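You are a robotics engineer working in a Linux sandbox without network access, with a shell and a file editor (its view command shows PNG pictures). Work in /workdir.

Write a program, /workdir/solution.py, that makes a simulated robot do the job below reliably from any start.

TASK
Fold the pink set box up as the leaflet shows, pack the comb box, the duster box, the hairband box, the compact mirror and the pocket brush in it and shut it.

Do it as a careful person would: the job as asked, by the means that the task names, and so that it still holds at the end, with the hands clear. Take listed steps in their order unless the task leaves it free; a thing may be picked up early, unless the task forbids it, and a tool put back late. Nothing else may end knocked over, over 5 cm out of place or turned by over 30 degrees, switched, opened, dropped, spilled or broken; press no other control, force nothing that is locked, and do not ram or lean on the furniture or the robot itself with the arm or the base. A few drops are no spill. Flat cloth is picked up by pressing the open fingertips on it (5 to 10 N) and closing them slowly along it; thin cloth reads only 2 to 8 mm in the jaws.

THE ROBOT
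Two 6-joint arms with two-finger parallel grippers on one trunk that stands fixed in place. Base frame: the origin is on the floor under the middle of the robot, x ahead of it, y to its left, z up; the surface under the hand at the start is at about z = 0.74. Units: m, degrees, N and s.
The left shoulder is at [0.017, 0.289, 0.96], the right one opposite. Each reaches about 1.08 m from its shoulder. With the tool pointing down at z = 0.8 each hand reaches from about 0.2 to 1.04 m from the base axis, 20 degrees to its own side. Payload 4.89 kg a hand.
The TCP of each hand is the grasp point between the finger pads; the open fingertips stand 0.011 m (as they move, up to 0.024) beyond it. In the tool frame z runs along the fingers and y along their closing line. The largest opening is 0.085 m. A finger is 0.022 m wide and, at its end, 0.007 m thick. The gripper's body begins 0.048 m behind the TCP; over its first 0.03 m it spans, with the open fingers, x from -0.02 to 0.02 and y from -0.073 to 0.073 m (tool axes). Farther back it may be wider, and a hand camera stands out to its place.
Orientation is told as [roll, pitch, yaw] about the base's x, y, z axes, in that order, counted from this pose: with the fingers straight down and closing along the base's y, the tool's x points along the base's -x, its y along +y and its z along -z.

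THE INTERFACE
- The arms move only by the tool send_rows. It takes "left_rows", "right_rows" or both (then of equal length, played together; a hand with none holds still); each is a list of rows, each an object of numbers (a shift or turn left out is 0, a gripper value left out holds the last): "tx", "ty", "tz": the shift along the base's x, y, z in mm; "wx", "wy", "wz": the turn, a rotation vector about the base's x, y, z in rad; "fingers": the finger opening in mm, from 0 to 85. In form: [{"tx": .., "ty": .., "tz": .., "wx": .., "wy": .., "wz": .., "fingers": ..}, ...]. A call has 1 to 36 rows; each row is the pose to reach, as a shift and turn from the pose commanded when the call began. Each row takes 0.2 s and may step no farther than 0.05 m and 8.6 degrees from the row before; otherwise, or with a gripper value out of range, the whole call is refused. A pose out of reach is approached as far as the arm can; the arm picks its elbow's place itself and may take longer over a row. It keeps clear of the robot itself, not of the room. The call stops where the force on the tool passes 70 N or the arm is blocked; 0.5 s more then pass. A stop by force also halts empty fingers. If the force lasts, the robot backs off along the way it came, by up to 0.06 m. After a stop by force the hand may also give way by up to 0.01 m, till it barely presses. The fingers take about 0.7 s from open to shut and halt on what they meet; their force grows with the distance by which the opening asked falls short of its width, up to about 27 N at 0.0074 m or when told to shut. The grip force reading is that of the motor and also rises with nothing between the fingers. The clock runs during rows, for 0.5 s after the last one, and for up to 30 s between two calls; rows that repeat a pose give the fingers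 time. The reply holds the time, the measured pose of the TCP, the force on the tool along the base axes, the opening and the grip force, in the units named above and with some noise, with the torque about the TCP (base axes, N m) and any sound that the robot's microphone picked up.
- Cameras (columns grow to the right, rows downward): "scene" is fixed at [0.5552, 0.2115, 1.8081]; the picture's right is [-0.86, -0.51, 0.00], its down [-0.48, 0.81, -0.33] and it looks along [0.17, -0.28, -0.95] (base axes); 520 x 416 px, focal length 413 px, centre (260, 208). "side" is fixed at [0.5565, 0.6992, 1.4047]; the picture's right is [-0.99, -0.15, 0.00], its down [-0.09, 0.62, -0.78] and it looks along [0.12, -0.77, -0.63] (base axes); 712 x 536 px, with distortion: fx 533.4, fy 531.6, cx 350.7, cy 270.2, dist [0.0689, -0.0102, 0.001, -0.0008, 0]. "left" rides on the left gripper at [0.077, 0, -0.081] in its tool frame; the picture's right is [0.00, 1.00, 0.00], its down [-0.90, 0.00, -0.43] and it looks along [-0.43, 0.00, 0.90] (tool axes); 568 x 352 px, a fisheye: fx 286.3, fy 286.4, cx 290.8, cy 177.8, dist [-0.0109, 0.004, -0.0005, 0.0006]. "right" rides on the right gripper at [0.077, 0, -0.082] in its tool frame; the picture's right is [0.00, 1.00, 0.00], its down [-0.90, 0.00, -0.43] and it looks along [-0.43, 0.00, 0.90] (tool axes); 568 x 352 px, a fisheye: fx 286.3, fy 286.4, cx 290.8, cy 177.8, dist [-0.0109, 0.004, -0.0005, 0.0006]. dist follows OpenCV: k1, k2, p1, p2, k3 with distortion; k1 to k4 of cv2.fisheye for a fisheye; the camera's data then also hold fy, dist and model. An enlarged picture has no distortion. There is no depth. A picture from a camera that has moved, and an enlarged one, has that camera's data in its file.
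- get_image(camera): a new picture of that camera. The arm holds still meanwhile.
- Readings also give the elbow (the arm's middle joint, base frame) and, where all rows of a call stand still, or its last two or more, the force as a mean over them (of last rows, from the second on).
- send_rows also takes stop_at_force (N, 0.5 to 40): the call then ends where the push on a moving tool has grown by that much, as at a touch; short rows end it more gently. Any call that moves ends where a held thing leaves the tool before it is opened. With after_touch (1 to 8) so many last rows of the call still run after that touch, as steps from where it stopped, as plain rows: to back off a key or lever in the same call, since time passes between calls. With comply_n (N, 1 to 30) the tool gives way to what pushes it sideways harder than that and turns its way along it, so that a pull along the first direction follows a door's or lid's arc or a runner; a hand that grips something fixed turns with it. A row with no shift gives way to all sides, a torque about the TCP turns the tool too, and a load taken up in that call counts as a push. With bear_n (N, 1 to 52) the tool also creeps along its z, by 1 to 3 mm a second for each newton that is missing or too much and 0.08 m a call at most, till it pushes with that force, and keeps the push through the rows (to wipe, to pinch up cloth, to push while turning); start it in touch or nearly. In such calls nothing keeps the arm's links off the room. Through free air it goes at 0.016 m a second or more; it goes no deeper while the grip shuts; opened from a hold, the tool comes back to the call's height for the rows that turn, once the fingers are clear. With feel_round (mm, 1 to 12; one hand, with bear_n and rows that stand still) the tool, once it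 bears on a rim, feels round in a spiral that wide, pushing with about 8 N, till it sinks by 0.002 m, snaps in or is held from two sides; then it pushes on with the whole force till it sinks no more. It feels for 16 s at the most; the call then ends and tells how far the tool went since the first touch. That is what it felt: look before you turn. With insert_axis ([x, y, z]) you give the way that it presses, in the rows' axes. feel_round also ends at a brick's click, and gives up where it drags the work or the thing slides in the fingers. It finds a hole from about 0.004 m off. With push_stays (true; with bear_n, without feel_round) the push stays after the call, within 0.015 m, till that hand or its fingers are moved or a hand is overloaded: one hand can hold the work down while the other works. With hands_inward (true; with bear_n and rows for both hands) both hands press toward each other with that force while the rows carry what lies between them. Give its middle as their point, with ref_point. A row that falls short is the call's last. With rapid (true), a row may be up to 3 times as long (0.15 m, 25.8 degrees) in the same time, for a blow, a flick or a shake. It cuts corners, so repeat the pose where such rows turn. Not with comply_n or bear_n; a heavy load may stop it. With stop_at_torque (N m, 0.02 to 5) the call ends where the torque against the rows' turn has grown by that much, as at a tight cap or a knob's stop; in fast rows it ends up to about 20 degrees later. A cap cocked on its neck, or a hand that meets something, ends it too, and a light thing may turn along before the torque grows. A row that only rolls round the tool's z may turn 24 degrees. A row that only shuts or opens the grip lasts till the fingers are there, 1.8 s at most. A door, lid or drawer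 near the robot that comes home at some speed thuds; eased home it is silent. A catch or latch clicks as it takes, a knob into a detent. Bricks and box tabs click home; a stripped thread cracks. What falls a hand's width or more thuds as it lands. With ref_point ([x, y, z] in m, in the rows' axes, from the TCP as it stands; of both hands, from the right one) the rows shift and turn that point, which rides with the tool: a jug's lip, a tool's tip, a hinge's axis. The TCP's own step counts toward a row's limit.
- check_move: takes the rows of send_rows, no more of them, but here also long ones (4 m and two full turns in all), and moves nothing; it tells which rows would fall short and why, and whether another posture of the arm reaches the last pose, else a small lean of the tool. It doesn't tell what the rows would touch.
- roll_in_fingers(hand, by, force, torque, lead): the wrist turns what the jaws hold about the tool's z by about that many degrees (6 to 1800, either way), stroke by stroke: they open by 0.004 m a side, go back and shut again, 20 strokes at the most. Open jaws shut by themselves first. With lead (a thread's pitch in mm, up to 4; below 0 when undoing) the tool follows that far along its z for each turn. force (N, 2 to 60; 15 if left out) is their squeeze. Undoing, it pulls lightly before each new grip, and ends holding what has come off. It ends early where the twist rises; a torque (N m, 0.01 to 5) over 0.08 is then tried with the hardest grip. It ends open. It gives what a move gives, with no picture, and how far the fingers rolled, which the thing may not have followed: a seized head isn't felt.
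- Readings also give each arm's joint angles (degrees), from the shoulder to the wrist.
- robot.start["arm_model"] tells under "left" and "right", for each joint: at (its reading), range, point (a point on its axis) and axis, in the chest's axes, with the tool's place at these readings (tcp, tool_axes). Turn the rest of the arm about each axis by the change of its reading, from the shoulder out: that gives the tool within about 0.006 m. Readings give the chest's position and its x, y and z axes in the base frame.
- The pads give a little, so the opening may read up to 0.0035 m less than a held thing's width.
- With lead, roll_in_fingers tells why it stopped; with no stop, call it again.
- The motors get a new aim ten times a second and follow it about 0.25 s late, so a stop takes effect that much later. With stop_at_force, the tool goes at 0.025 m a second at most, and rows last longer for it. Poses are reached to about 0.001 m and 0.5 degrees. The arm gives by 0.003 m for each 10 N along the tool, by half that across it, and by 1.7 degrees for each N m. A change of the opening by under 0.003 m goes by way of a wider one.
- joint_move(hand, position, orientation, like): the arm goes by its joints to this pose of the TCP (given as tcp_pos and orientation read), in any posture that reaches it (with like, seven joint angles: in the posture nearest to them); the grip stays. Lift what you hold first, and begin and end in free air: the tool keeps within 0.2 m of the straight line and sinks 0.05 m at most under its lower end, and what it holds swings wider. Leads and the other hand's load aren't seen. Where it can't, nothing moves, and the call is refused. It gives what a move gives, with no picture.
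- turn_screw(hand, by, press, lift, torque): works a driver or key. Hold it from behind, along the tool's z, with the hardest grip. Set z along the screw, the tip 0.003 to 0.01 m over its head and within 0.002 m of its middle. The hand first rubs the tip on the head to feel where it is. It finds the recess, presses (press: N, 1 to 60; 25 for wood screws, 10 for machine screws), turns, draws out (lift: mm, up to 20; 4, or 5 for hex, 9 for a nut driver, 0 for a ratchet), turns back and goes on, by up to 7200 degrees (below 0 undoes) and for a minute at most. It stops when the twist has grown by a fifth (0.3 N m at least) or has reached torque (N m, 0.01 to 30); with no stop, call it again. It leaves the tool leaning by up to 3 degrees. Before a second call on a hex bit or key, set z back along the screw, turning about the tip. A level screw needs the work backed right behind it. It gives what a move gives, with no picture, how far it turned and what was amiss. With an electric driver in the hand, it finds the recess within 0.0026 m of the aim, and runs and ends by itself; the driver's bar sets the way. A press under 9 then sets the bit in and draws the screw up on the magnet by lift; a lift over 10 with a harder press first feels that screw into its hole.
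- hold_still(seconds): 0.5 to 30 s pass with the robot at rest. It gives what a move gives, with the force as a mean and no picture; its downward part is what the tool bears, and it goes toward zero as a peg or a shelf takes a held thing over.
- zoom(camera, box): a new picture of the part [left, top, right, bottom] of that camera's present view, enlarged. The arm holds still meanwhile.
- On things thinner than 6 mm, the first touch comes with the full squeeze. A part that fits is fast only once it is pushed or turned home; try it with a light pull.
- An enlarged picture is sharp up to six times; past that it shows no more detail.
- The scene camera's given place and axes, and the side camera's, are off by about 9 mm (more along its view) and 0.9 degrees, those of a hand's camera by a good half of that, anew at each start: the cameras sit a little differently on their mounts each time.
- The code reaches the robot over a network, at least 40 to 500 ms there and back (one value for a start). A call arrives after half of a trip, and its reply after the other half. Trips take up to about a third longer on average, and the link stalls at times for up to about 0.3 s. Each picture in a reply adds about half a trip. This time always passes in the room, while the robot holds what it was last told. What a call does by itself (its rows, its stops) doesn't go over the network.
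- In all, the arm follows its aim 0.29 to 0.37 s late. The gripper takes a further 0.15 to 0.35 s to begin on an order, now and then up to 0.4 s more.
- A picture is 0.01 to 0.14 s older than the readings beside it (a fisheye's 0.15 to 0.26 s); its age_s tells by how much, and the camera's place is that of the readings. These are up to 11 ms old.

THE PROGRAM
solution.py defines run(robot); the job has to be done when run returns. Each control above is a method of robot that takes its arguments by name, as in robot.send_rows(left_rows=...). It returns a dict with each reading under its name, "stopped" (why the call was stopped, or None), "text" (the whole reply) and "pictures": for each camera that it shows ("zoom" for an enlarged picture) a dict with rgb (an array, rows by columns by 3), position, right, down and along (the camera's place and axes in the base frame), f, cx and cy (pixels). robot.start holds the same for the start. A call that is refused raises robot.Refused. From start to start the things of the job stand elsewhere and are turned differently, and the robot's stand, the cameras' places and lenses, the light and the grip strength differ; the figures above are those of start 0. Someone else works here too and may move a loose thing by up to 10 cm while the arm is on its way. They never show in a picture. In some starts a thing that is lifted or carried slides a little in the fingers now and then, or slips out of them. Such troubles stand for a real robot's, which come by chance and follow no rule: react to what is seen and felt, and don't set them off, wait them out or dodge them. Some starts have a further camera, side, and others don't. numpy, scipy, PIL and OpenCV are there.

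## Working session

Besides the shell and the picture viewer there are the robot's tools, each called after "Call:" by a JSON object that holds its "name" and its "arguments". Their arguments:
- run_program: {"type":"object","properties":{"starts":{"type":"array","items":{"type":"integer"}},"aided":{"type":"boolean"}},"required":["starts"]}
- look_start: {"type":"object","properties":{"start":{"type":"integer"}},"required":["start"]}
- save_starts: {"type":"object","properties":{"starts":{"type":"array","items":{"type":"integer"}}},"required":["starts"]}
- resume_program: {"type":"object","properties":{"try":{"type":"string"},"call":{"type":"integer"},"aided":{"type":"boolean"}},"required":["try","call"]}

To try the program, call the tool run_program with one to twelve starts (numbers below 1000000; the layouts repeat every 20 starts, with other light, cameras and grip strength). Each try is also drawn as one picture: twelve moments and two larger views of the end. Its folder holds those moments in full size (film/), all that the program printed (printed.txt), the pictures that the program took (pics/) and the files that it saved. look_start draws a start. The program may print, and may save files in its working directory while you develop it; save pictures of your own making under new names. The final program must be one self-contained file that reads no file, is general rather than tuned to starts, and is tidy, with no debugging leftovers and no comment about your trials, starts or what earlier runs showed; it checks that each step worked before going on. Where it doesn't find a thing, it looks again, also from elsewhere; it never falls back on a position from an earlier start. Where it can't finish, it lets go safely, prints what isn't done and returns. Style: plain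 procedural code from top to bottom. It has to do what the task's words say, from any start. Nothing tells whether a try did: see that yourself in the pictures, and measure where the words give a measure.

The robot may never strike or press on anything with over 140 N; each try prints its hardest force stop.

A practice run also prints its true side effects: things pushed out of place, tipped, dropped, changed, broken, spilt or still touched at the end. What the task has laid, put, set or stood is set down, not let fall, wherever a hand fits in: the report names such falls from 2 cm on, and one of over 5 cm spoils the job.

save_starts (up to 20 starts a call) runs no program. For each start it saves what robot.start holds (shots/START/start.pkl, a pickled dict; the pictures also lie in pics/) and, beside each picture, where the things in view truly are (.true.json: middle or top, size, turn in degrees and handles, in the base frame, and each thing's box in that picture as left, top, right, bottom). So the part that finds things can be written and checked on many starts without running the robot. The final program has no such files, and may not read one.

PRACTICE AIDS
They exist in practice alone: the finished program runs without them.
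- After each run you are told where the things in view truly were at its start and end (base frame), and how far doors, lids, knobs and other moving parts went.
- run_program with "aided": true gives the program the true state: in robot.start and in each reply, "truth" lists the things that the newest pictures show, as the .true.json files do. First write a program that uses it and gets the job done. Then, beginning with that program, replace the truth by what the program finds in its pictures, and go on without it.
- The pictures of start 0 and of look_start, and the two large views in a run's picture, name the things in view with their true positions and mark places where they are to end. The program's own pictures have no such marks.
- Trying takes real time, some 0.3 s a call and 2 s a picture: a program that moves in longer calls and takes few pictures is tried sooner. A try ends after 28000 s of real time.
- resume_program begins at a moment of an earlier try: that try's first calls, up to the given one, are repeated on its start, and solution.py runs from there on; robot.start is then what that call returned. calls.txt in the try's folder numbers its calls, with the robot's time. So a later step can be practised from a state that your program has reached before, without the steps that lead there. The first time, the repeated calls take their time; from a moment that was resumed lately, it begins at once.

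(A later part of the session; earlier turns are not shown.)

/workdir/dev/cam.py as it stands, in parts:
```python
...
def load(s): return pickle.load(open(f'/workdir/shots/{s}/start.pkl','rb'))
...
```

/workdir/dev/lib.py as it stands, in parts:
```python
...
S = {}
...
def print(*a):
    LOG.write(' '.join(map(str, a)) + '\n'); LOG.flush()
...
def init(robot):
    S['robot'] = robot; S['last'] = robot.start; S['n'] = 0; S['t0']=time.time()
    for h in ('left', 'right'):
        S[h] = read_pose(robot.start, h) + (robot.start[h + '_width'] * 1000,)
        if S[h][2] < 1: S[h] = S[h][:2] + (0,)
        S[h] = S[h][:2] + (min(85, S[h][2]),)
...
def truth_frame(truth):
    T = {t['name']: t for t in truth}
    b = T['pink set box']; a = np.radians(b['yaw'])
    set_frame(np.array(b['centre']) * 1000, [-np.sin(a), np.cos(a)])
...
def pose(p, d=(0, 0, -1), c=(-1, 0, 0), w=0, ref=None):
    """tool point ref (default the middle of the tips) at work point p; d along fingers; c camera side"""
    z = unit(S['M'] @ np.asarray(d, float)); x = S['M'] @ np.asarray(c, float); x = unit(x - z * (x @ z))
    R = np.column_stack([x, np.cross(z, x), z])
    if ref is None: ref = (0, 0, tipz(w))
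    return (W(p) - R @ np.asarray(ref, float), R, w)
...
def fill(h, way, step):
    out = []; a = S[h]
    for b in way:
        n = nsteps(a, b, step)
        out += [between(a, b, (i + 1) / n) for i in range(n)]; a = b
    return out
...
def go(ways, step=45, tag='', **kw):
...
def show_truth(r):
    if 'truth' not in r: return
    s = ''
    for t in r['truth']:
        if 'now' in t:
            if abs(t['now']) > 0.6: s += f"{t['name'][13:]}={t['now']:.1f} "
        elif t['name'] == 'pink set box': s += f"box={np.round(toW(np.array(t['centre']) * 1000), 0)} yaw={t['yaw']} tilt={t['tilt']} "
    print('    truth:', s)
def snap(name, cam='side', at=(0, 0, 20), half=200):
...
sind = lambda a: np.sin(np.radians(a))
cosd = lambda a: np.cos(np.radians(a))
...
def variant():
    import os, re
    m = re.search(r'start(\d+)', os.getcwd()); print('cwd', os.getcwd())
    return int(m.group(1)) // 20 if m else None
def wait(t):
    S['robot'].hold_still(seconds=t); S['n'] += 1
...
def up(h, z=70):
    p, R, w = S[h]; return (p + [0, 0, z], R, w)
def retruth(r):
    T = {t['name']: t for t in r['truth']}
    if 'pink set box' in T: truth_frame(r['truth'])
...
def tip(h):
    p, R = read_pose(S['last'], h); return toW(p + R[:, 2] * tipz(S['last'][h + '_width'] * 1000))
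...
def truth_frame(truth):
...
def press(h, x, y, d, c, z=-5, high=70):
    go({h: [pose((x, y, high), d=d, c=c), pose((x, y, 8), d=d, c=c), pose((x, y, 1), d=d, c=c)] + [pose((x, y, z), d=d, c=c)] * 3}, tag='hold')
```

View /workdir/start0/pics/000_side.png

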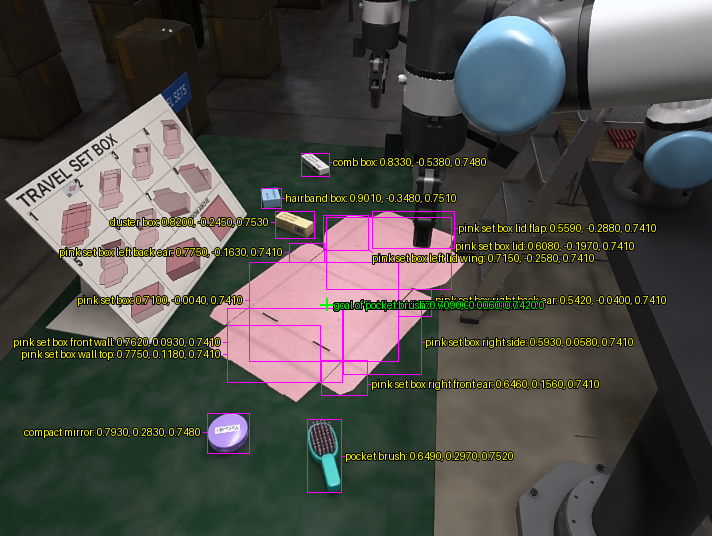

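```bash
cd /workdir; python3 -c "
import json
d=json.load(open('shots/11/pics/000_side.true.json'))
for t in d['things']: print(json.dumps(t)[:420])
"; cat runs/017_start11/log.txt | head -40
```

```text
{"name": "pink set box", "centre": [0.679, 0.159, 0.741], "size": [0.212, 0.169, 0.002], "yaw": 162.0, "tilt": 0, "foot_top_z": [0.74, 0.742], "box": [379, 216, 496, 290]}
{"name": "comb box", "centre": [0.719, -0.364, 0.748], "size": [0.096, 0.03, 0.016], "yaw": 169.0, "tilt": 0, "foot_top_z": [0.74, 0.756], "box": [382, 449, 451, 501]}
{"name": "pink set box inside", "top": [0.679, 0.158, 0.742], "size": [0.186, 0.136], "yaw": 162.0}
{"name": "duster box", "centre": [0.506, -0.296, 0.753], "size": [0.084, 0.028, 0.026], "yaw": 103.0, "tilt": 0, "foot_top_z": [0.74, 0.766], "box": [285, 373, 308, 426]}
{"name": "hairband box", "centre": [0.805, -0.23, 0.751], "size": [0.052, 0.04, 0.022], "yaw": -42.0, "tilt": 0, "foot_top_z": [0.74, 0.762], "box": [461, 388, 504, 430]}
{"name": "compact mirror", "centre": [0.568, 0.443, 0.748], "size": [0.055, 0.055, 0.017], "yaw": 58.0, "tilt": 0, "foot_top_z": [0.74, 0.757], "box": [402, 168, 423, 183]}
{"name": "pocket brush", "centre": [0.7, 0.472, 0.752], "size": [0.102, 0.04, 0.025], "yaw": -32.0, "tilt": 0, "foot_top_z": [0.74, 0.765], "box": [446, 166, 480, 187]}
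{"name": "pink set box inner wall", "centre": [0.732, 0.318, 0.741], "handles": [[0.738, 0.334, 0.741]], "moves": "turns", "axis": [0.95, -0.32, 0.0], "pivot": [0.724, 0.293, 0.741], "now": -0.0, "shut_open": [90.0, 0.0], "box": [426, 195, 511, 233]}
{"name": "pink set box wall top", "centre": [0.723, 0.291, 0.741], "moves": "turns", "axis": [0.95, -0.32, 0.0], "pivot": [0.723, 0.289, 0.741], "now": -0.0, "shut_open": [90.0, 0.0], "box": [426, 205, 504, 234]}
{"name": "pink set box right front ear", "centre": [0.59, 0.307, 0.741], "handles": [[0.601, 0.327, 0.741]], "moves": "turns", "axis": [0.95, -0.32, 0.0], "pivot": [0.58, 0.279, 0.741], "now": -0.0, "shut_open": [90.0, 0.0], "box": [396, 200, 425, 216]}
{"name": "pink set box lid flap", "centre": [0.578, -0.145, 0.741], "handles": [[0.573, -0.159, 0.741]], "moves": "turns", "axis": [-0.95, 0.32, 0.0], "pivot": [0.585, -0.124, 0.741], "now": 0.0, "shut_open": [90.0, 0.0], "box": [317, 314, 413, 373]}
{"name": "pink set box front wall", "centre": [0.714, 0.264, 0.741], "moves": "turns", "axis": [0.95, -0.32, 0.0], "pivot": [0.706, 0.239, 0.741], "now": -0.0, "shut_open": [90.0, 0.0], "box": [414, 205, 505, 246]}
{"name": "pink set box lid", "centre": [0.61, -0.047, 0.741], "moves": "turns", "axis": [-0.95, 0.32, 0.0], "pivot": [0.636, 0.03, 0.741], "now": 0.0, "shut_open": [90.0, 0.0], "box": [324, 267, 453, 360]}
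{"name": "pink set box right lid wing", "centre": [0.492, -0.012, 0.741], "handles": [[0.473, -0.019, 0.741]], "moves": "turns", "axis": [0.32, 0.95, 0.0], "pivot": [0.513, -0.015, 0.741], "now": 0.0, "shut_open": [90.0, 0.0], "box": [313, 267, 367, 311]}
{"name": "pink set box left front ear", "centre": [0.84, 0.223, 0.741], "handles": [[0.837, 0.248, 0.741]], "moves": "turns", "axis": [0.95, -0.32, 0.0], "pivot": [0.831, 0.195, 0.741], "now": -0.0, "shut_open": [90.0, 0.0], "box": [497, 234, 524, 255]}
{"name": "pink set box left lid wing", "centre": [0.726, -0.09, 0.741], "handles": [[0.738, -0.107, 0.741]], "moves": "turns", "axis": [-0.32, -0.95, 0.0], "pivot": [0.707, -0.08, 0.741], "now": 0.0, "shut_open": [90.0, 0.0], "box": [416, 307, 463, 364]}
cwd /workdir/runs/017_start11
[1] t=2.7 rt=4  l err=[ 0.6 -0.4  1.6] 0.1deg w=0.3 r err=[ 1.7 -1.1 -0.2] 0.0deg w=0.0 Fl=[-0.  -0.4  0.2] Fr=[-0.8 -0.4 -0.1]
[2] t=4.9 rt=9 hold r err=[ 3.  -1.4  8.5] 0.3deg w=0.0 Fl=[-0.  -0.1  0. ] Fr=[-0.5  1.3 16.1]
[3] t=7.5 rt=17  l err=[0.2 0.7 2.9] 0.1deg w=0.3 Fl=[ 2.5 -1.1  2.2] Fr=[-0.4  1.3 16.1]
[4] t=9.3 rt=23  l err=[ 1.8 -0.1  3.1] 0.4deg w=0.3 Fl=[8.1 0.9 1.6] Fr=[-0.8  0.8 16.6]
[5] t=12.0 rt=32  l err=[ 2.8 -1.5  1.5] 0.5deg w=0.3 Fl=[ 8.1 -1.   1.8] Fr=[-3.   1.3 17. ]
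[6] t=13.2 rt=35  l err=[-0.   1.4  1.1] 0.1deg w=0.3 Fl=[ 0.3  0.4 -0.2] Fr=[-3.4  1.3 16.8]
[7] snap res
    truth: box=[-2. -0.  1.] yaw=162.0 tilt=0 left side=9.7 
=== RESULT left side 9.7 inside 1.0 z 0.1 [8.1 0.9 1.6] [ 8.1 -1.   1.8]
[8] t=17.6 rt=50  l err=[-1.3  0.9  2.9] 0.2deg w=0.3 Fl=[-3.  -0.2  4.6] Fr=[-1.7 -0.6 15.7]
[9] t=19.5 rt=55  l err=[-1.9  0.5  2.8] 0.3deg w=0.3 Fl=[-7.1  0.6  7.9] Fr=[-1.8  0.4 16.4]
[10] t=22.1 rt=64  l err=[-2.  -0.7 -0. ] 0.7deg w=0.3 Fl=[-10.   -3.3   2.4] Fr=[ 2.2  1.5 15.7]
[11] t=23.4 rt=68  l err=[ 2.2  2.6 -0.3] 0.2deg w=0.3 Fl=[ 0.6 -0.3 -0.6] Fr=[ 2.1  2.3 16.1]
[12] snap res
    truth: box=[3. 1. 1.] yaw=161.0 tilt=0 right side=8.1 left side=9.7 
=== RESULT right side 8.1 inside 1.0 z -0.2 [-7.1  0.6  7.9] [-10.   -3.3   2.4]
[13] t=28.1 rt=83  l err=[-1.3  1.4  2.9] 0.3deg w=0.3 Fl=[ 0.  -1.2  5.8] Fr=[ 2.1  0.9 15.9]
[14] t=30.0 rt=88  l err=[-0.1 -2.6  3.1] 0.8deg w=0.3 Fl=[-0.4 -8.5  5.2] Fr=[ 2.   1.9 16.2]
[15] t=32.6 rt=96  l err=[-0.6 -5.1  2.6] 1.0deg w=0.3 Fl=[ -1.1 -12.9   4.6] Fr=[ 1.6  2.9 16.1]
[16] t=33.9 rt=99  l err=[0.2 1.4 0.7] 0.2deg w=0.3 Fl=[-0.3  0.7 -0.2] Fr=[ 1.8  3.6 15.7]
[17] snap res
    truth: box=[-0.  0.  1.] yaw=161.0 tilt=0 inner wall=2.5 left side=9.7 right side=8.1 
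=== RESULT inner wall 2.5 inside 0.0 z 0.1 [-0.4 -8.5  5.2] [ -1.1 -12.9   4.6]
[18] t=37.9 rt=109  r err=[ 0.4 -1.  -0.9] 0.1deg w=0.0 Fl=[-0.5  0.6 -0.4] Fr=[-0.4  0.6 -0.5]
[19] t=41.7 rt=117 hold l err=[ 2.3 -1.   8.3] 0.4deg w=0.3 Fl=[-6.3 -2.8 19.7] Fr=[ 0.1 -0.  -0.1]
[20] t=44.9 rt=126  r err=[2.3 1.6 2.9] 0.2deg w=0.0 Fl=[-5.4 -3.2 20. ] Fr=[2.1 1.8 4.5]
[21] t=46.8 rt=131  r err=[2.6 1.4 2.9] 0.4deg w=0.0 Fl=[-5.5 -2.7 20.1] Fr=[5.1 0.7 5. ]
[22] t=49.4 rt=140  r err=[4.7 1.9 3.3] 0.8deg w=0.0 Fl=[-6.1 -2.4 20.3] Fr=[11.1  3.3  3.6]
[23] t=50.7 rt=143  r err=[-0.6  0.2 -0.5] 0.1deg w=0.0 Fl=[-4.8 -2.  19.7] Fr=[-0.1 -0.2 -0.9]
[24] snap res
    truth: box=[ 0. -0.  1.] yaw=161.0 tilt=0 left lid wing=11.2 left side=9.7 right side=8.1 
=== RESULT left lid wing 11.2 inside 0.2 z -0.1 [5.1 0.7 5. ] [11.1  3.3  3.6]
[25] t=54.9 rt=157  r err=[-1.1  1.2  2.9] 0.2deg w=0.0 Fl=[-5.3 -2.1 18.6] Fr=[-6.8  3.6 11.4]
[26] t=56.7 rt=162  r err=[-3.1  0.3  2.9] 0.3deg w=0.0 Fl=[-4.6 -2.3 19.2] Fr=[-8.6  1.3  9.5]
[27] t=59.4 rt=170  r err=[-3.5  1.6 -1.7] 0.6deg w=0.0 Fl=[ 0.  -2.  18.1] Fr=[-8.6  4.8  0.7]
[28] t=60.6 rt=174  r err=[-0.5  0.5  2.2] 0.2deg w=0.0 Fl=[-0.4 -2.  18.3] Fr=[-0.3  0.5 -0.5]
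[29] snap res
    truth: box=[1. 0. 1.] yaw=162.0 tilt=0 right lid wing=7.6 left lid wing=11.2 left side=9.7 right side=8.1 
=== RESULT right lid wing 7.6 inside -0.2 z -0.1 [-8.6  1.3  9.5] [-8.6  4.8  0.7]
```

```bash
cd /workdir; cat > dev/wrap.py <<'EOF'

# ---- dev wrapper: records replies; replays the first calls of an earlier try when resuming
import pickle as _pk, os as _os
_inner_run = run
class _Rec:
    def __init__(s, robot):
        s.robot = robot; s.Refused = robot.Refused; s.past = []; s.i = 0; s.start = robot.start
        if RESUME:
            with open(f'/workdir/runs/{RESUME[0]}/rec.pkl', 'rb') as f:
                s.start = _pk.load(f)
                while len(s.past) < RESUME[1]: s.past.append(_pk.load(f))
        s.f = open('rec.pkl', 'wb'); _pk.dump(dict(s.start), s.f)
    def __getattr__(s, name):
        def call(**kw):
            if s.i < len(s.past):
                n, r = s.past[s.i]
                assert n == name, (s.i, n, name)
            else:
                try: r = dict(getattr(s.robot, name)(**kw))
                except s.Refused as e: r = str(e)
            s.i += 1; _pk.dump((name, r), s.f); s.f.flush()
            if isinstance(r, str): raise s.Refused(r)
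            return r
        return call
def run(robot):
    try: _inner_run(_Rec(robot))
    except Exception:
        import traceback; print(traceback.format_exc())
EOF
cat > dev/mk.sh <<'EOF'
#!/bin/bash
# mk.sh eN [try call]
cd /workdir
if [ -n "$2" ]; then R="('$2', $3)"; else R=None; fi
(cat dev/lib.py dev/$1.py; echo "RESUME = $R"; cat dev/wrap.py) > solution.py; python3 -m py_compile solution.py
EOF
cat > dev/e15.py <<'EOF'
UP = np.array([0, 0, 1.0])
def npose(hinge, n, th, r, dz=0, lean=0, c=None, w=0):
    n = np.array(n, float)
    d = -UP * cosd(lean) + n * sind(lean); back = n * cosd(lean) + UP * sind(lean)
    return pose(np.array(hinge, float) + n * r * cosd(th) + UP * (r * sind(th) + dz) + back * 11, d=d, c=c, w=w)
def g(*a, **k):
    r = go(*a, **k); show_truth(r); return r
def catch(h, hinge, n, L, c, pre=4):
    E = lambda th, r, dz=0: npose(hinge, n, th, r, dz, 0, c)
    go({h: [up(h, max(0, 75 - tip(h)[2])), E(0, L + 6, 75), E(0, L + 6, 40), E(0, L + 6, 8)] + [E(0, L + 6, 0)] * 2 + [E(0, L + 5, -3)]})
    go({h: fill(h, [E(0, L - pre, -3)], 3) + [E(0, L - pre, -3)] * 2})
    return [E(t, L - pre - 0.5 * (i + 1), -1) for i, t in enumerate([8, 16, 24, 32])]
def overfold(h, hinge, n, L, c, top, hold):
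    E = lambda th, r, dz=0: npose(hinge, n, th, r, dz, 0, c)
    way = catch(h, hinge, n, L, c)
    way += [E(t, L - 8) for t in (42, 55, 70, 85, 100, 115, top - 12, top - 4, top)]
    g({h: way + [way[-1]] * 2}, tag='over'); wait(hold)
    go({h: [E(110, L - 4), E(80, L), E(60, L + 10), E(60, L + 10, 25)]})
def ear(h, sx, sy, c, top, hold):
    def E(a, r=38, z=17, off=0):
        d = np.array([-sx * sind(a), sy * cosd(a), 0]); n = np.array([sx * cosd(a), sy * sind(a), 0])
        return pose(np.array([sx * 106, sy * 82.3, z]) + r * d + n * (11 * abs(n[0]) + 13 * abs(n[1]) + 1 + off), c=c)
    way = [up(h, max(0, 75 - tip(h)[2])), E(0, 40, 75, 28), E(0, 40, 17, 28)] + [E(a) for a in np.linspace(0, top, 11)]
    g({h: way + [way[-1]] * 2}, tag='ear'); wait(hold)
    go({h: [E(120), E(90), E(60, 45), E(60, 45, 75)]})
def run(robot):
    init(robot); truth_frame(robot.start['truth']); v = variant() % 4
    F, B = S['F'], S['B']
    dB, cB = (0, -0.2, -1), (0, 1, 0); dF, cF = (0, 0.2, -1), (0, -1, 0); cN = (-1, 0, 0)
    side = [(140, 10), (140, 20), (145, 5), (135, 30)][v]; er = [(150, 5), (160, 5), (165, 2), (140, 10)][v]
    go({F: [pose((120, -60, 75), c=cN)], B: [pose((0, 70, 75), d=dB, c=cB)]})
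    press(B, 0, 70, dB, cB)
    overfold(F, (106, -60, 0), (1, 0, 0), 52.3, cN, *side)
    retruth(snap('sideA'))
    overfold(F, (-106, -60, 0), (-1, 0, 0), 52.3, cN, *side)
    retruth(snap('sideB'))
    ear(F, -1, -1, cN, *er); retruth(snap('earB'))
    ear(F, 1, -1, cN, *er); retruth(snap('earA'))
    way = catch(F, (0, -139, 0), (0, -1, 0), 53, cF)
    P = lambda y, z, lean: npose((0, y, z), (0, -1, 0), 0, 0, 0, -lean, cF)
    path = [[(-172, 36, 0), (-162, 48, 0), (-148, 58, 0), (-130, 64, 0), (-110, 66, 0), (-90, 64, 0), (-70, 60, 0)],
            [(-172, 36, 8), (-162, 48, 16), (-148, 58, 24), (-130, 64, 30), (-110, 66, 30), (-90, 64, 30), (-70, 62, 30)],
            [(-170, 30, 8), (-160, 32, 24), (-140, 27, 35), (-125, 25, 35), (-105, 32, 35), (-95, 36, 35), (-87, 38, 35)],
            [(-172, 36, 8), (-160, 44, 16), (-140, 44, 20), (-120, 42, 20), (-100, 42, 20), (-92, 42, 20), (-87, 42, 20)]][v]
    go({F: way + [P(*path[0])]})
    snap('chain0', at=(0, -100, 30), half=150)
    for i in (1, 3, 5):
        go({F: [P(*p) for p in path[i:i + 2]]}, step=12); snap('chain', at=(0, -100, 30), half=150)
    wait(4)
    go({F: [P(-120, path[-1][1], path[-1][2]), P(-170, 70, 0)]}); retruth(snap('chain_rest', at=(0, -100, 30), half=150))
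    J = lambda yi, z, w: pose((0, yi - w / 2, z), c=cN, w=w)
    go({F: [J(-175, 70, 70)]})
    go({F: [J(-140, 64, 70), J(-52, 64, 70)]}, step=15); snap('roll1', at=(0, -100, 30), half=150)
    go({F: [J(-52, 42, 70)]}, step=8); snap('roll2', at=(0, -100, 30), half=150)
    go({F: [J(-51, 42, 55)] * 2 + [J(-51, 42, 45)] * 2 + [J(-51, 42, 36)] * 3}); snap('roll3', at=(0, -100, 30), half=150)
    go({F: [J(-56, 36, 31)] * 2 + [J(-62, 30, 25)] * 2 + [J(-67, 23, 20)] * 2 + [J(-72, 16, 15)] * 3}); snap('roll4', at=(0, -100, 30), half=150)
    r = go({F: [J(-82.5, 14, 0)] * 6}); print(r['text'][-300:]); snap('roll5', at=(0, -100, 30), half=150)
    go({F: [J(-67.5, 14, 30)] * 4 + [J(-67.5, 80, 30)]}); wait(1); snap('rolled')
    go({B: [up(B)]})
EOF
dev/mk.sh e15
```

```text
(no output)
```

Call:
{"name": "run_program", "arguments": {"starts": [11,31,51,71], "aided": true}}

```text
start 11: the program ran to its end; ended at 119 s after 50 calls; force stops 0; side effects: none; picture: runs/018_start11/film.png
truly, at the start (base frame, m): pink set box middle [0.679, 0.159, 0.741], turned 162.0 degrees; comb box middle [0.719, -0.364, 0.748], turned 169.0 degrees; pink set box inside top [0.679, 0.158, 0.742], turned 162.0 degrees; duster box middle [0.506, -0.296, 0.753], turned 103.0 degrees; hairband box middle [0.805, -0.23, 0.751], turned -42.0 degrees; compact mirror middle [0.568, 0.443, 0.748], turned 58.0 degrees; pocket brush middle [0.7, 0.472, 0.752], turned -32.0 degrees; pink set box inner wall middle [0.732, 0.318, 0.741], turned to -0.0 degrees (shut 90.0, open 0.0); pink set box wall top middle [0.723, 0.291, 0.741], turned to -0.0 degrees (shut 90.0, open 0.0); pink set box right front ear middle [0.59, 0.307, 0.741], turned to -0.0 degrees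 (shut 90.0, open 0.0); pink set box lid flap middle [0.578, -0.145, 0.741], turned to 0.0 degrees (shut 90.0, open 0.0); pink set box front wall middle [0.714, 0.264, 0.741], turned to -0.0 degrees (shut 90.0, open 0.0); pink set box lid middle [0.61, -0.047, 0.741], turned to 0.0 degrees (shut 90.0, open 0.0); pink set box right lid wing middle [0.492, -0.012, 0.741], turned to 0.0 degrees (shut 90.0, open 0.0); pink set box left front ear middle [0.84, 0.223, 0.741], turned to -0.0 degrees (shut 90.0, open 0.0); pink set box left lid wing middle [0.726, -0.09, 0.741], turned to 0.0 degrees (shut 90.0, open 0.0)
truly, at the end (base frame, m): pink set box middle [0.68, 0.159, 0.741], turned 161.0 degrees; comb box middle [0.719, -0.364, 0.748], turned 169.0 degrees; pink set box inside top [0.68, 0.158, 0.742], turned 161.0 degrees; duster box middle [0.506, -0.296, 0.753], turned 103.0 degrees; hairband box middle [0.805, -0.23, 0.751], turned -42.0 degrees; compact mirror middle [0.568, 0.443, 0.748], turned 58.0 degrees; pocket brush middle [0.7, 0.472, 0.752], turned -32.0 degrees; pink set box back wall middle [0.645, 0.054, 0.741], turned to 0.1 degrees (shut 90.0, open 0.0); pink set box front wall middle [0.716, 0.264, 0.743], turned to 5.3 degrees (shut 90.0, open 0.0); pink set box inner wall middle [0.731, 0.308, 0.766], turned to 42.2 degrees (shut 90.0, open 0.0); pink set box right front ear middle [0.629, 0.267, 0.772], turned to 83.0 degrees (shut 90.0, open 0.0); pink set box left front ear middle [0.785, 0.213, 0.772], turned to 83.3 degrees (shut 90.0, open 0.0); pink set box wall top middle [0.725, 0.29, 0.746], turned to 1.7 degrees (shut 90.0, open 0.0); pink set box left back ear middle [0.75, 0.019, 0.766], turned to -1.2 degrees (shut 90.0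, open 0.0); pink set box right back ear middle [0.539, 0.09, 0.766], turned to -0.1 degrees (shut 90.0, open 0.0); pink set box left side middle [0.785, 0.123, 0.767], turned to 79.3 degrees (shut 90.0, open 0.0)
truly, parts that move: pink set box inner wall turns from 90 (shut) to 0 (open) degrees: -0 at the start, -0 to 82.9 on the way, 42.2 at the end; pink set box wall top turns from 90 (shut) to 0 (open) degrees: -0 at the start, -0 to 15.2 on the way, 1.7 at the end; pink set box right front ear turns from 90 (shut) to 0 (open) degrees: -0 at the start, -0 to 142.3 on the way, 83 at the end; pink set box lid flap turns from 90 (shut) to 0 (open) degrees: 0 at the start, 0 to 0 on the way, 0 at the end; pink set box front wall turns from 90 (shut) to 0 (open) degrees: -0 at the start, -0.1 to 23.4 on the way, 5.3 at the end; pink set box lid turns from 90 (shut) to 0 (open) degrees: 0 at the start, -0.2 to 0 on the way, -0.2 at the end; pink set box right lid wing turns from 90 (shut) to 0 (open) degrees: 0 at the start, 0 to 0 on the way, 0 at the end; pink set box left front ear turns from 90 (shut) to 0 (open) degrees: -0 at the start, -1.7 to 142.9 on the way, 83.3 at the end

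start 31: the program ran to its end; ended at 140 s after 50 calls; force stops 0; side effects: none; picture: runs/018_start31/film.png
truly, at the start (base frame, m): pink set box middle [0.679, 0.159, 0.741], turned 162.0 degrees; comb box middle [0.719, -0.364, 0.748], turned 169.0 degrees; pink set box inside top [0.679, 0.158, 0.742], turned 162.0 degrees; duster box middle [0.506, -0.296, 0.753], turned 103.0 degrees; hairband box middle [0.805, -0.23, 0.751], turned -42.0 degrees; compact mirror middle [0.568, 0.443, 0.748], turned 58.0 degrees; pocket brush middle [0.7, 0.472, 0.752], turned -32.0 degrees; pink set box lid flap middle [0.578, -0.145, 0.741], turned to 0.0 degrees (shut 90.0, open 0.0); pink set box inner wall middle [0.732, 0.318, 0.741], turned to -0.0 degrees (shut 90.0, open 0.0); pink set box left lid wing middle [0.726, -0.09, 0.741], turned to 0.0 degrees (shut 90.0, open 0.0); pink set box wall top middle [0.723, 0.291, 0.741], turned to -0.0 degrees (shut 90.0, open 0.0); pink set box lid middle [0.61, -0.047, 0.741], turned to 0.0 degrees (shut 90.0, open 0.0); pink set box front wall middle [0.714, 0.264, 0.741], turned to -0.0 degrees (shut 90.0, open 0.0); pink set box right front ear middle [0.59, 0.307, 0.741], turned to -0.0 degrees (shut 90.0, open 0.0); pink set box right side middle [0.554, 0.201, 0.741], turned to 0.0 degrees (shut 90.0, open 0.0); pink set box right lid wing middle [0.492, -0.012, 0.741], turned to 0.0 degrees (shut 90.0, open 0.0)
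truly, at the end (base frame, m): pink set box middle [0.68, 0.132, 0.741], turned 152.0 degrees; comb box middle [0.719, -0.364, 0.748], turned 169.0 degrees; pink set box inside top [0.679, 0.131, 0.742], turned 152.0 degrees; duster box middle [0.506, -0.296, 0.753], turned 103.0 degrees; hairband box middle [0.805, -0.23, 0.751], turned -42.0 degrees; compact mirror middle [0.568, 0.443, 0.748], turned 58.0 degrees; pocket brush middle [0.7, 0.472, 0.752], turned -32.0 degrees; pink set box inner wall middle [0.752, 0.266, 0.773], turned to 53.6 degrees (shut 90.0, open 0.0); pink set box front wall middle [0.732, 0.229, 0.745], turned to 9.3 degrees (shut 90.0, open 0.0); pink set box back wall middle [0.627, 0.035, 0.741], turned to 0.1 degrees (shut 90.0, open 0.0); pink set box right front ear middle [0.647, 0.245, 0.772], turned to 88.0 degrees (shut 90.0, open 0.0); pink set box wall top middle [0.746, 0.254, 0.75], turned to -0.4 degrees (shut 90.0, open 0.0); pink set box left front ear middle [0.803, 0.179, 0.769], turned to 53.2 degrees (shut 90.0, open 0.0); pink set box right side middle [0.582, 0.185, 0.767], turned to 77.9 degrees (shut 90.0, open 0.0); pink set box left side middle [0.776, 0.08, 0.767], turned to 83.1 degrees (shut 90.0, open 0.0); pink set box right back ear middle [0.53, 0.088, 0.766], turned to -0.2 degrees (shut 90.0, open 0.0)
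truly, parts that move: pink set box lid flap turns from 90 (shut) to 0 (open) degrees: 0 at the start, 0 to 0 on the way, 0 at the end; pink set box inner wall turns from 90 (shut) to 0 (open) degrees: -0 at the start, -0 to 84.4 on the way, 53.6 at the end; pink set box left lid wing turns from 90 (shut) to 0 (open) degrees: 0 at the start, 0 to 0 on the way, 0 at the end; pink set box wall top turns from 90 (shut) to 0 (open) degrees: -0 at the start, -0.4 to 14.5 on the way, -0.4 at the end; pink set box lid turns from 90 (shut) to 0 (open) degrees: 0 at the start, -0.1 to 0 on the way, -0.1 at the end; pink set box front wall turns from 90 (shut) to 0 (open) degrees: -0 at the start, -0.4 to 25.9 on the way, 9.3 at the end; pink set box right front ear turns from 90 (shut) to 0 (open) degrees: -0 at the start, -0 to 151.3 on the way, 88 at the end; pink set box right side turns from 90 (shut) to 0 (open) degrees: 0 at the start, 0 to 136.5 on the way, 77.9 at the end

start 51: the program ran to its end; ended at 99 s after 50 calls; force stops 0; side effects: none; picture: runs/018_start51/film.png
truly, at the start (base frame, m): pink set box middle [0.679, 0.159, 0.741], turned 162.0 degrees; comb box middle [0.719, -0.364, 0.748], turned 169.0 degrees; pink set box inside top [0.679, 0.158, 0.742], turned 162.0 degrees; duster box middle [0.506, -0.296, 0.753], turned 103.0 degrees; hairband box middle [0.805, -0.23, 0.751], turned -42.0 degrees; compact mirror middle [0.568, 0.443, 0.748], turned 58.0 degrees; pocket brush middle [0.7, 0.472, 0.752], turned -32.0 degrees; pink set box right front ear middle [0.59, 0.307, 0.741], turned to -0.0 degrees (shut 90.0, open 0.0); pink set box inner wall middle [0.732, 0.318, 0.741], turned to -0.0 degrees (shut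 90.0, open 0.0); pink set box wall top middle [0.723, 0.291, 0.741], turned to -0.0 degrees (shut 90.0, open 0.0); pink set box front wall middle [0.714, 0.264, 0.741], turned to -0.0 degrees (shut 90.0, open 0.0); pink set box lid flap middle [0.578, -0.145, 0.741], turned to 0.0 degrees (shut 90.0, open 0.0); pink set box right side middle [0.554, 0.201, 0.741], turned to 0.0 degrees (shut 90.0, open 0.0); pink set box left lid wing middle [0.726, -0.09, 0.741], turned to 0.0 degrees (shut 90.0, open 0.0); pink set box lid middle [0.61, -0.047, 0.741], turned to 0.0 degrees (shut 90.0, open 0.0); pink set box left front ear middle [0.84, 0.223, 0.741], turned to -0.0 degrees (shut 90.0, open 0.0)
truly, at the end (base frame, m): pink set box middle [0.672, 0.134, 0.741], turned 161.0 degrees; comb box middle [0.719, -0.364, 0.748], turned 169.0 degrees; pink set box inside top [0.671, 0.133, 0.742], turned 161.0 degrees; duster box middle [0.506, -0.296, 0.753], turned 103.0 degrees; hairband box middle [0.805, -0.23, 0.751], turned -42.0 degrees; compact mirror middle [0.568, 0.443, 0.748], turned 58.0 degrees; pocket brush middle [0.7, 0.472, 0.752], turned -32.0 degrees; pink set box inner wall middle [0.712, 0.254, 0.786], turned to 90.9 degrees (shut 90.0, open 0.0); pink set box front wall middle [0.707, 0.237, 0.751], turned to 22.9 degrees (shut 90.0, open 0.0); pink set box wall top middle [0.715, 0.262, 0.762], turned to 1.5 degrees (shut 90.0, open 0.0); pink set box back wall middle [0.636, 0.03, 0.741], turned to 0.3 degrees (shut 90.0, open 0.0); pink set box right front ear middle [0.62, 0.239, 0.772], turned to 89.7 degrees (shut 90.0, open 0.0); pink set box left front ear middle [0.777, 0.186, 0.772], turned to 89.1 degrees (shut 90.0, open 0.0); pink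 set box left side middle [0.777, 0.098, 0.767], turned to 78.2 degrees (shut 90.0, open 0.0); pink set box right side middle [0.567, 0.17, 0.767], turned to 78.9 degrees (shut 90.0, open 0.0); pink set box left back ear middle [0.741, -0.006, 0.766], turned to -0.2 degrees (shut 90.0, open 0.0)
truly, parts that move: pink set box right front ear turns from 90 (shut) to 0 (open) degrees: -0 at the start, -11 to 158.4 on the way, 89.7 at the end; pink set box inner wall turns from 90 (shut) to 0 (open) degrees: -0 at the start, -0 to 156.3 on the way, 90.9 at the end; pink set box wall top turns from 90 (shut) to 0 (open) degrees: -0 at the start, -0 to 12.4 on the way, 1.5 at the end; pink set box front wall turns from 90 (shut) to 0 (open) degrees: -0 at the start, -0.2 to 55 on the way, 22.9 at the end; pink set box lid flap turns from 90 (shut) to 0 (open) degrees: 0 at the start, 0 to 0 on the way, 0 at the end; pink set box right side turns from 90 (shut) to 0 (open) degrees: 0 at the start, 0 to 143.1 on the way, 78.9 at the end; pink set box left lid wing turns from 90 (shut) to 0 (open) degrees: 0 at the start, 0 to 0 on the way, 0 at the end; pink set box lid turns from 90 (shut) to 0 (open) degrees: 0 at the start, -0.1 to 0 on the way, -0.1 at the end

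start 71: the program ran to its end; ended at 168 s after 50 calls; force stops 1, the hardest at 70 N; side effects: none; picture: runs/018_start71/film.png
truly, at the start (base frame, m): pink set box middle [0.679, 0.159, 0.741], turned 162.0 degrees; comb box middle [0.719, -0.364, 0.748], turned 169.0 degrees; pink set box inside top [0.679, 0.158, 0.742], turned 162.0 degrees; duster box middle [0.506, -0.296, 0.753], turned 103.0 degrees; hairband box middle [0.805, -0.23, 0.751], turned -42.0 degrees; compact mirror middle [0.568, 0.443, 0.748], turned 58.0 degrees; pocket brush middle [0.7, 0.472, 0.752], turned -32.0 degrees; pink set box lid flap middle [0.578, -0.145, 0.741], turned to 0.0 degrees (shut 90.0, open 0.0); pink set box left lid wing middle [0.726, -0.09, 0.741], turned to 0.0 degrees (shut 90.0, open 0.0); pink set box lid middle [0.61, -0.047, 0.741], turned to 0.0 degrees (shut 90.0, open 0.0); pink set box right front ear middle [0.59, 0.307, 0.741], turned to -0.0 degrees (shut 90.0, open 0.0); pink set box wall top middle [0.723, 0.291, 0.741], turned to -0.0 degrees (shut 90.0, open 0.0); pink set box inner wall middle [0.732, 0.318, 0.741], turned to -0.0 degrees (shut 90.0, open 0.0); pink set box front wall middle [0.714, 0.264, 0.741], turned to -0.0 degrees (shut 90.0, open 0.0); pink set box right side middle [0.554, 0.201, 0.741], turned to 0.0 degrees (shut 90.0, open 0.0); pink set box left back ear middle [0.769, 0.013, 0.741], turned to 0.0 degrees (shut 90.0, open 0.0)
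truly, at the end (base frame, m): pink set box middle [0.674, 0.15, 0.741], turned 163.0 degrees; comb box middle [0.719, -0.364, 0.748], turned 169.0 degrees; pink set box inside top [0.674, 0.149, 0.742], turned 163.0 degrees; duster box middle [0.506, -0.296, 0.753], turned 103.0 degrees; hairband box middle [0.805, -0.23, 0.751], turned -42.0 degrees; compact mirror middle [0.568, 0.443, 0.748], turned 58.0 degrees; pocket brush middle [0.7, 0.472, 0.752], turned -32.0 degrees; pink set box front wall middle [0.707, 0.256, 0.741], turned to -0.0 degrees (shut 90.0, open 0.0); pink set box left front ear middle [0.779, 0.21, 0.772], turned to 78.3 degrees (shut 90.0, open 0.0); pink set box back wall middle [0.642, 0.044, 0.741], turned to 0.0 degrees (shut 90.0, open 0.0); pink set box wall top middle [0.715, 0.283, 0.741], turned to 0.2 degrees (shut 90.0, open 0.0); pink set box inner wall middle [0.724, 0.309, 0.741], turned to 0.3 degrees (shut 90.0, open 0.0); pink set box left back ear middle [0.748, 0.012, 0.766], turned to -0.1 degrees (shut 90.0, open 0.0); pink set box left side middle [0.78, 0.117, 0.767], turned to 79.3 degrees (shut 90.0, open 0.0); pink set box right front ear middle [0.581, 0.295, 0.741], turned to -0.0 degrees (shut 90.0, open 0.0); pink set box right back ear middle [0.516, 0.084, 0.741], turned to 0.7 degrees (shut 90.0, open 0.0)
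truly, parts that move: pink set box lid flap turns from 90 (shut) to 0 (open) degrees: 0 at the start, 0 to 0 on the way, 0 at the end; pink set box left lid wing turns from 90 (shut) to 0 (open) degrees: 0 at the start, 0 to 0 on the way, 0 at the end; pink set box lid turns from 90 (shut) to 0 (open) degrees: 0 at the start, -0.1 to 0 on the way, -0 at the end; pink set box right front ear turns from 90 (shut) to 0 (open) degrees: -0 at the start, -0 to -0 on the way, -0 at the end; pink set box wall top turns from 90 (shut) to 0 (open) degrees: -0 at the start, -0 to 1.2 on the way, 0.2 at the end; pink set box inner wall turns from 90 (shut) to 0 (open) degrees: -0 at the start, -0 to 0.8 on the way, 0.3 at the end; pink set box front wall turns from 90 (shut) to 0 (open) degrees: -0 at the start, -0.1 to -0 on the way, -0 at the end; pink set box right side turns from 90 (shut) to 0 (open) degrees: 0 at the start, 0 to 0.2 on the way, 0.2 at the end
```

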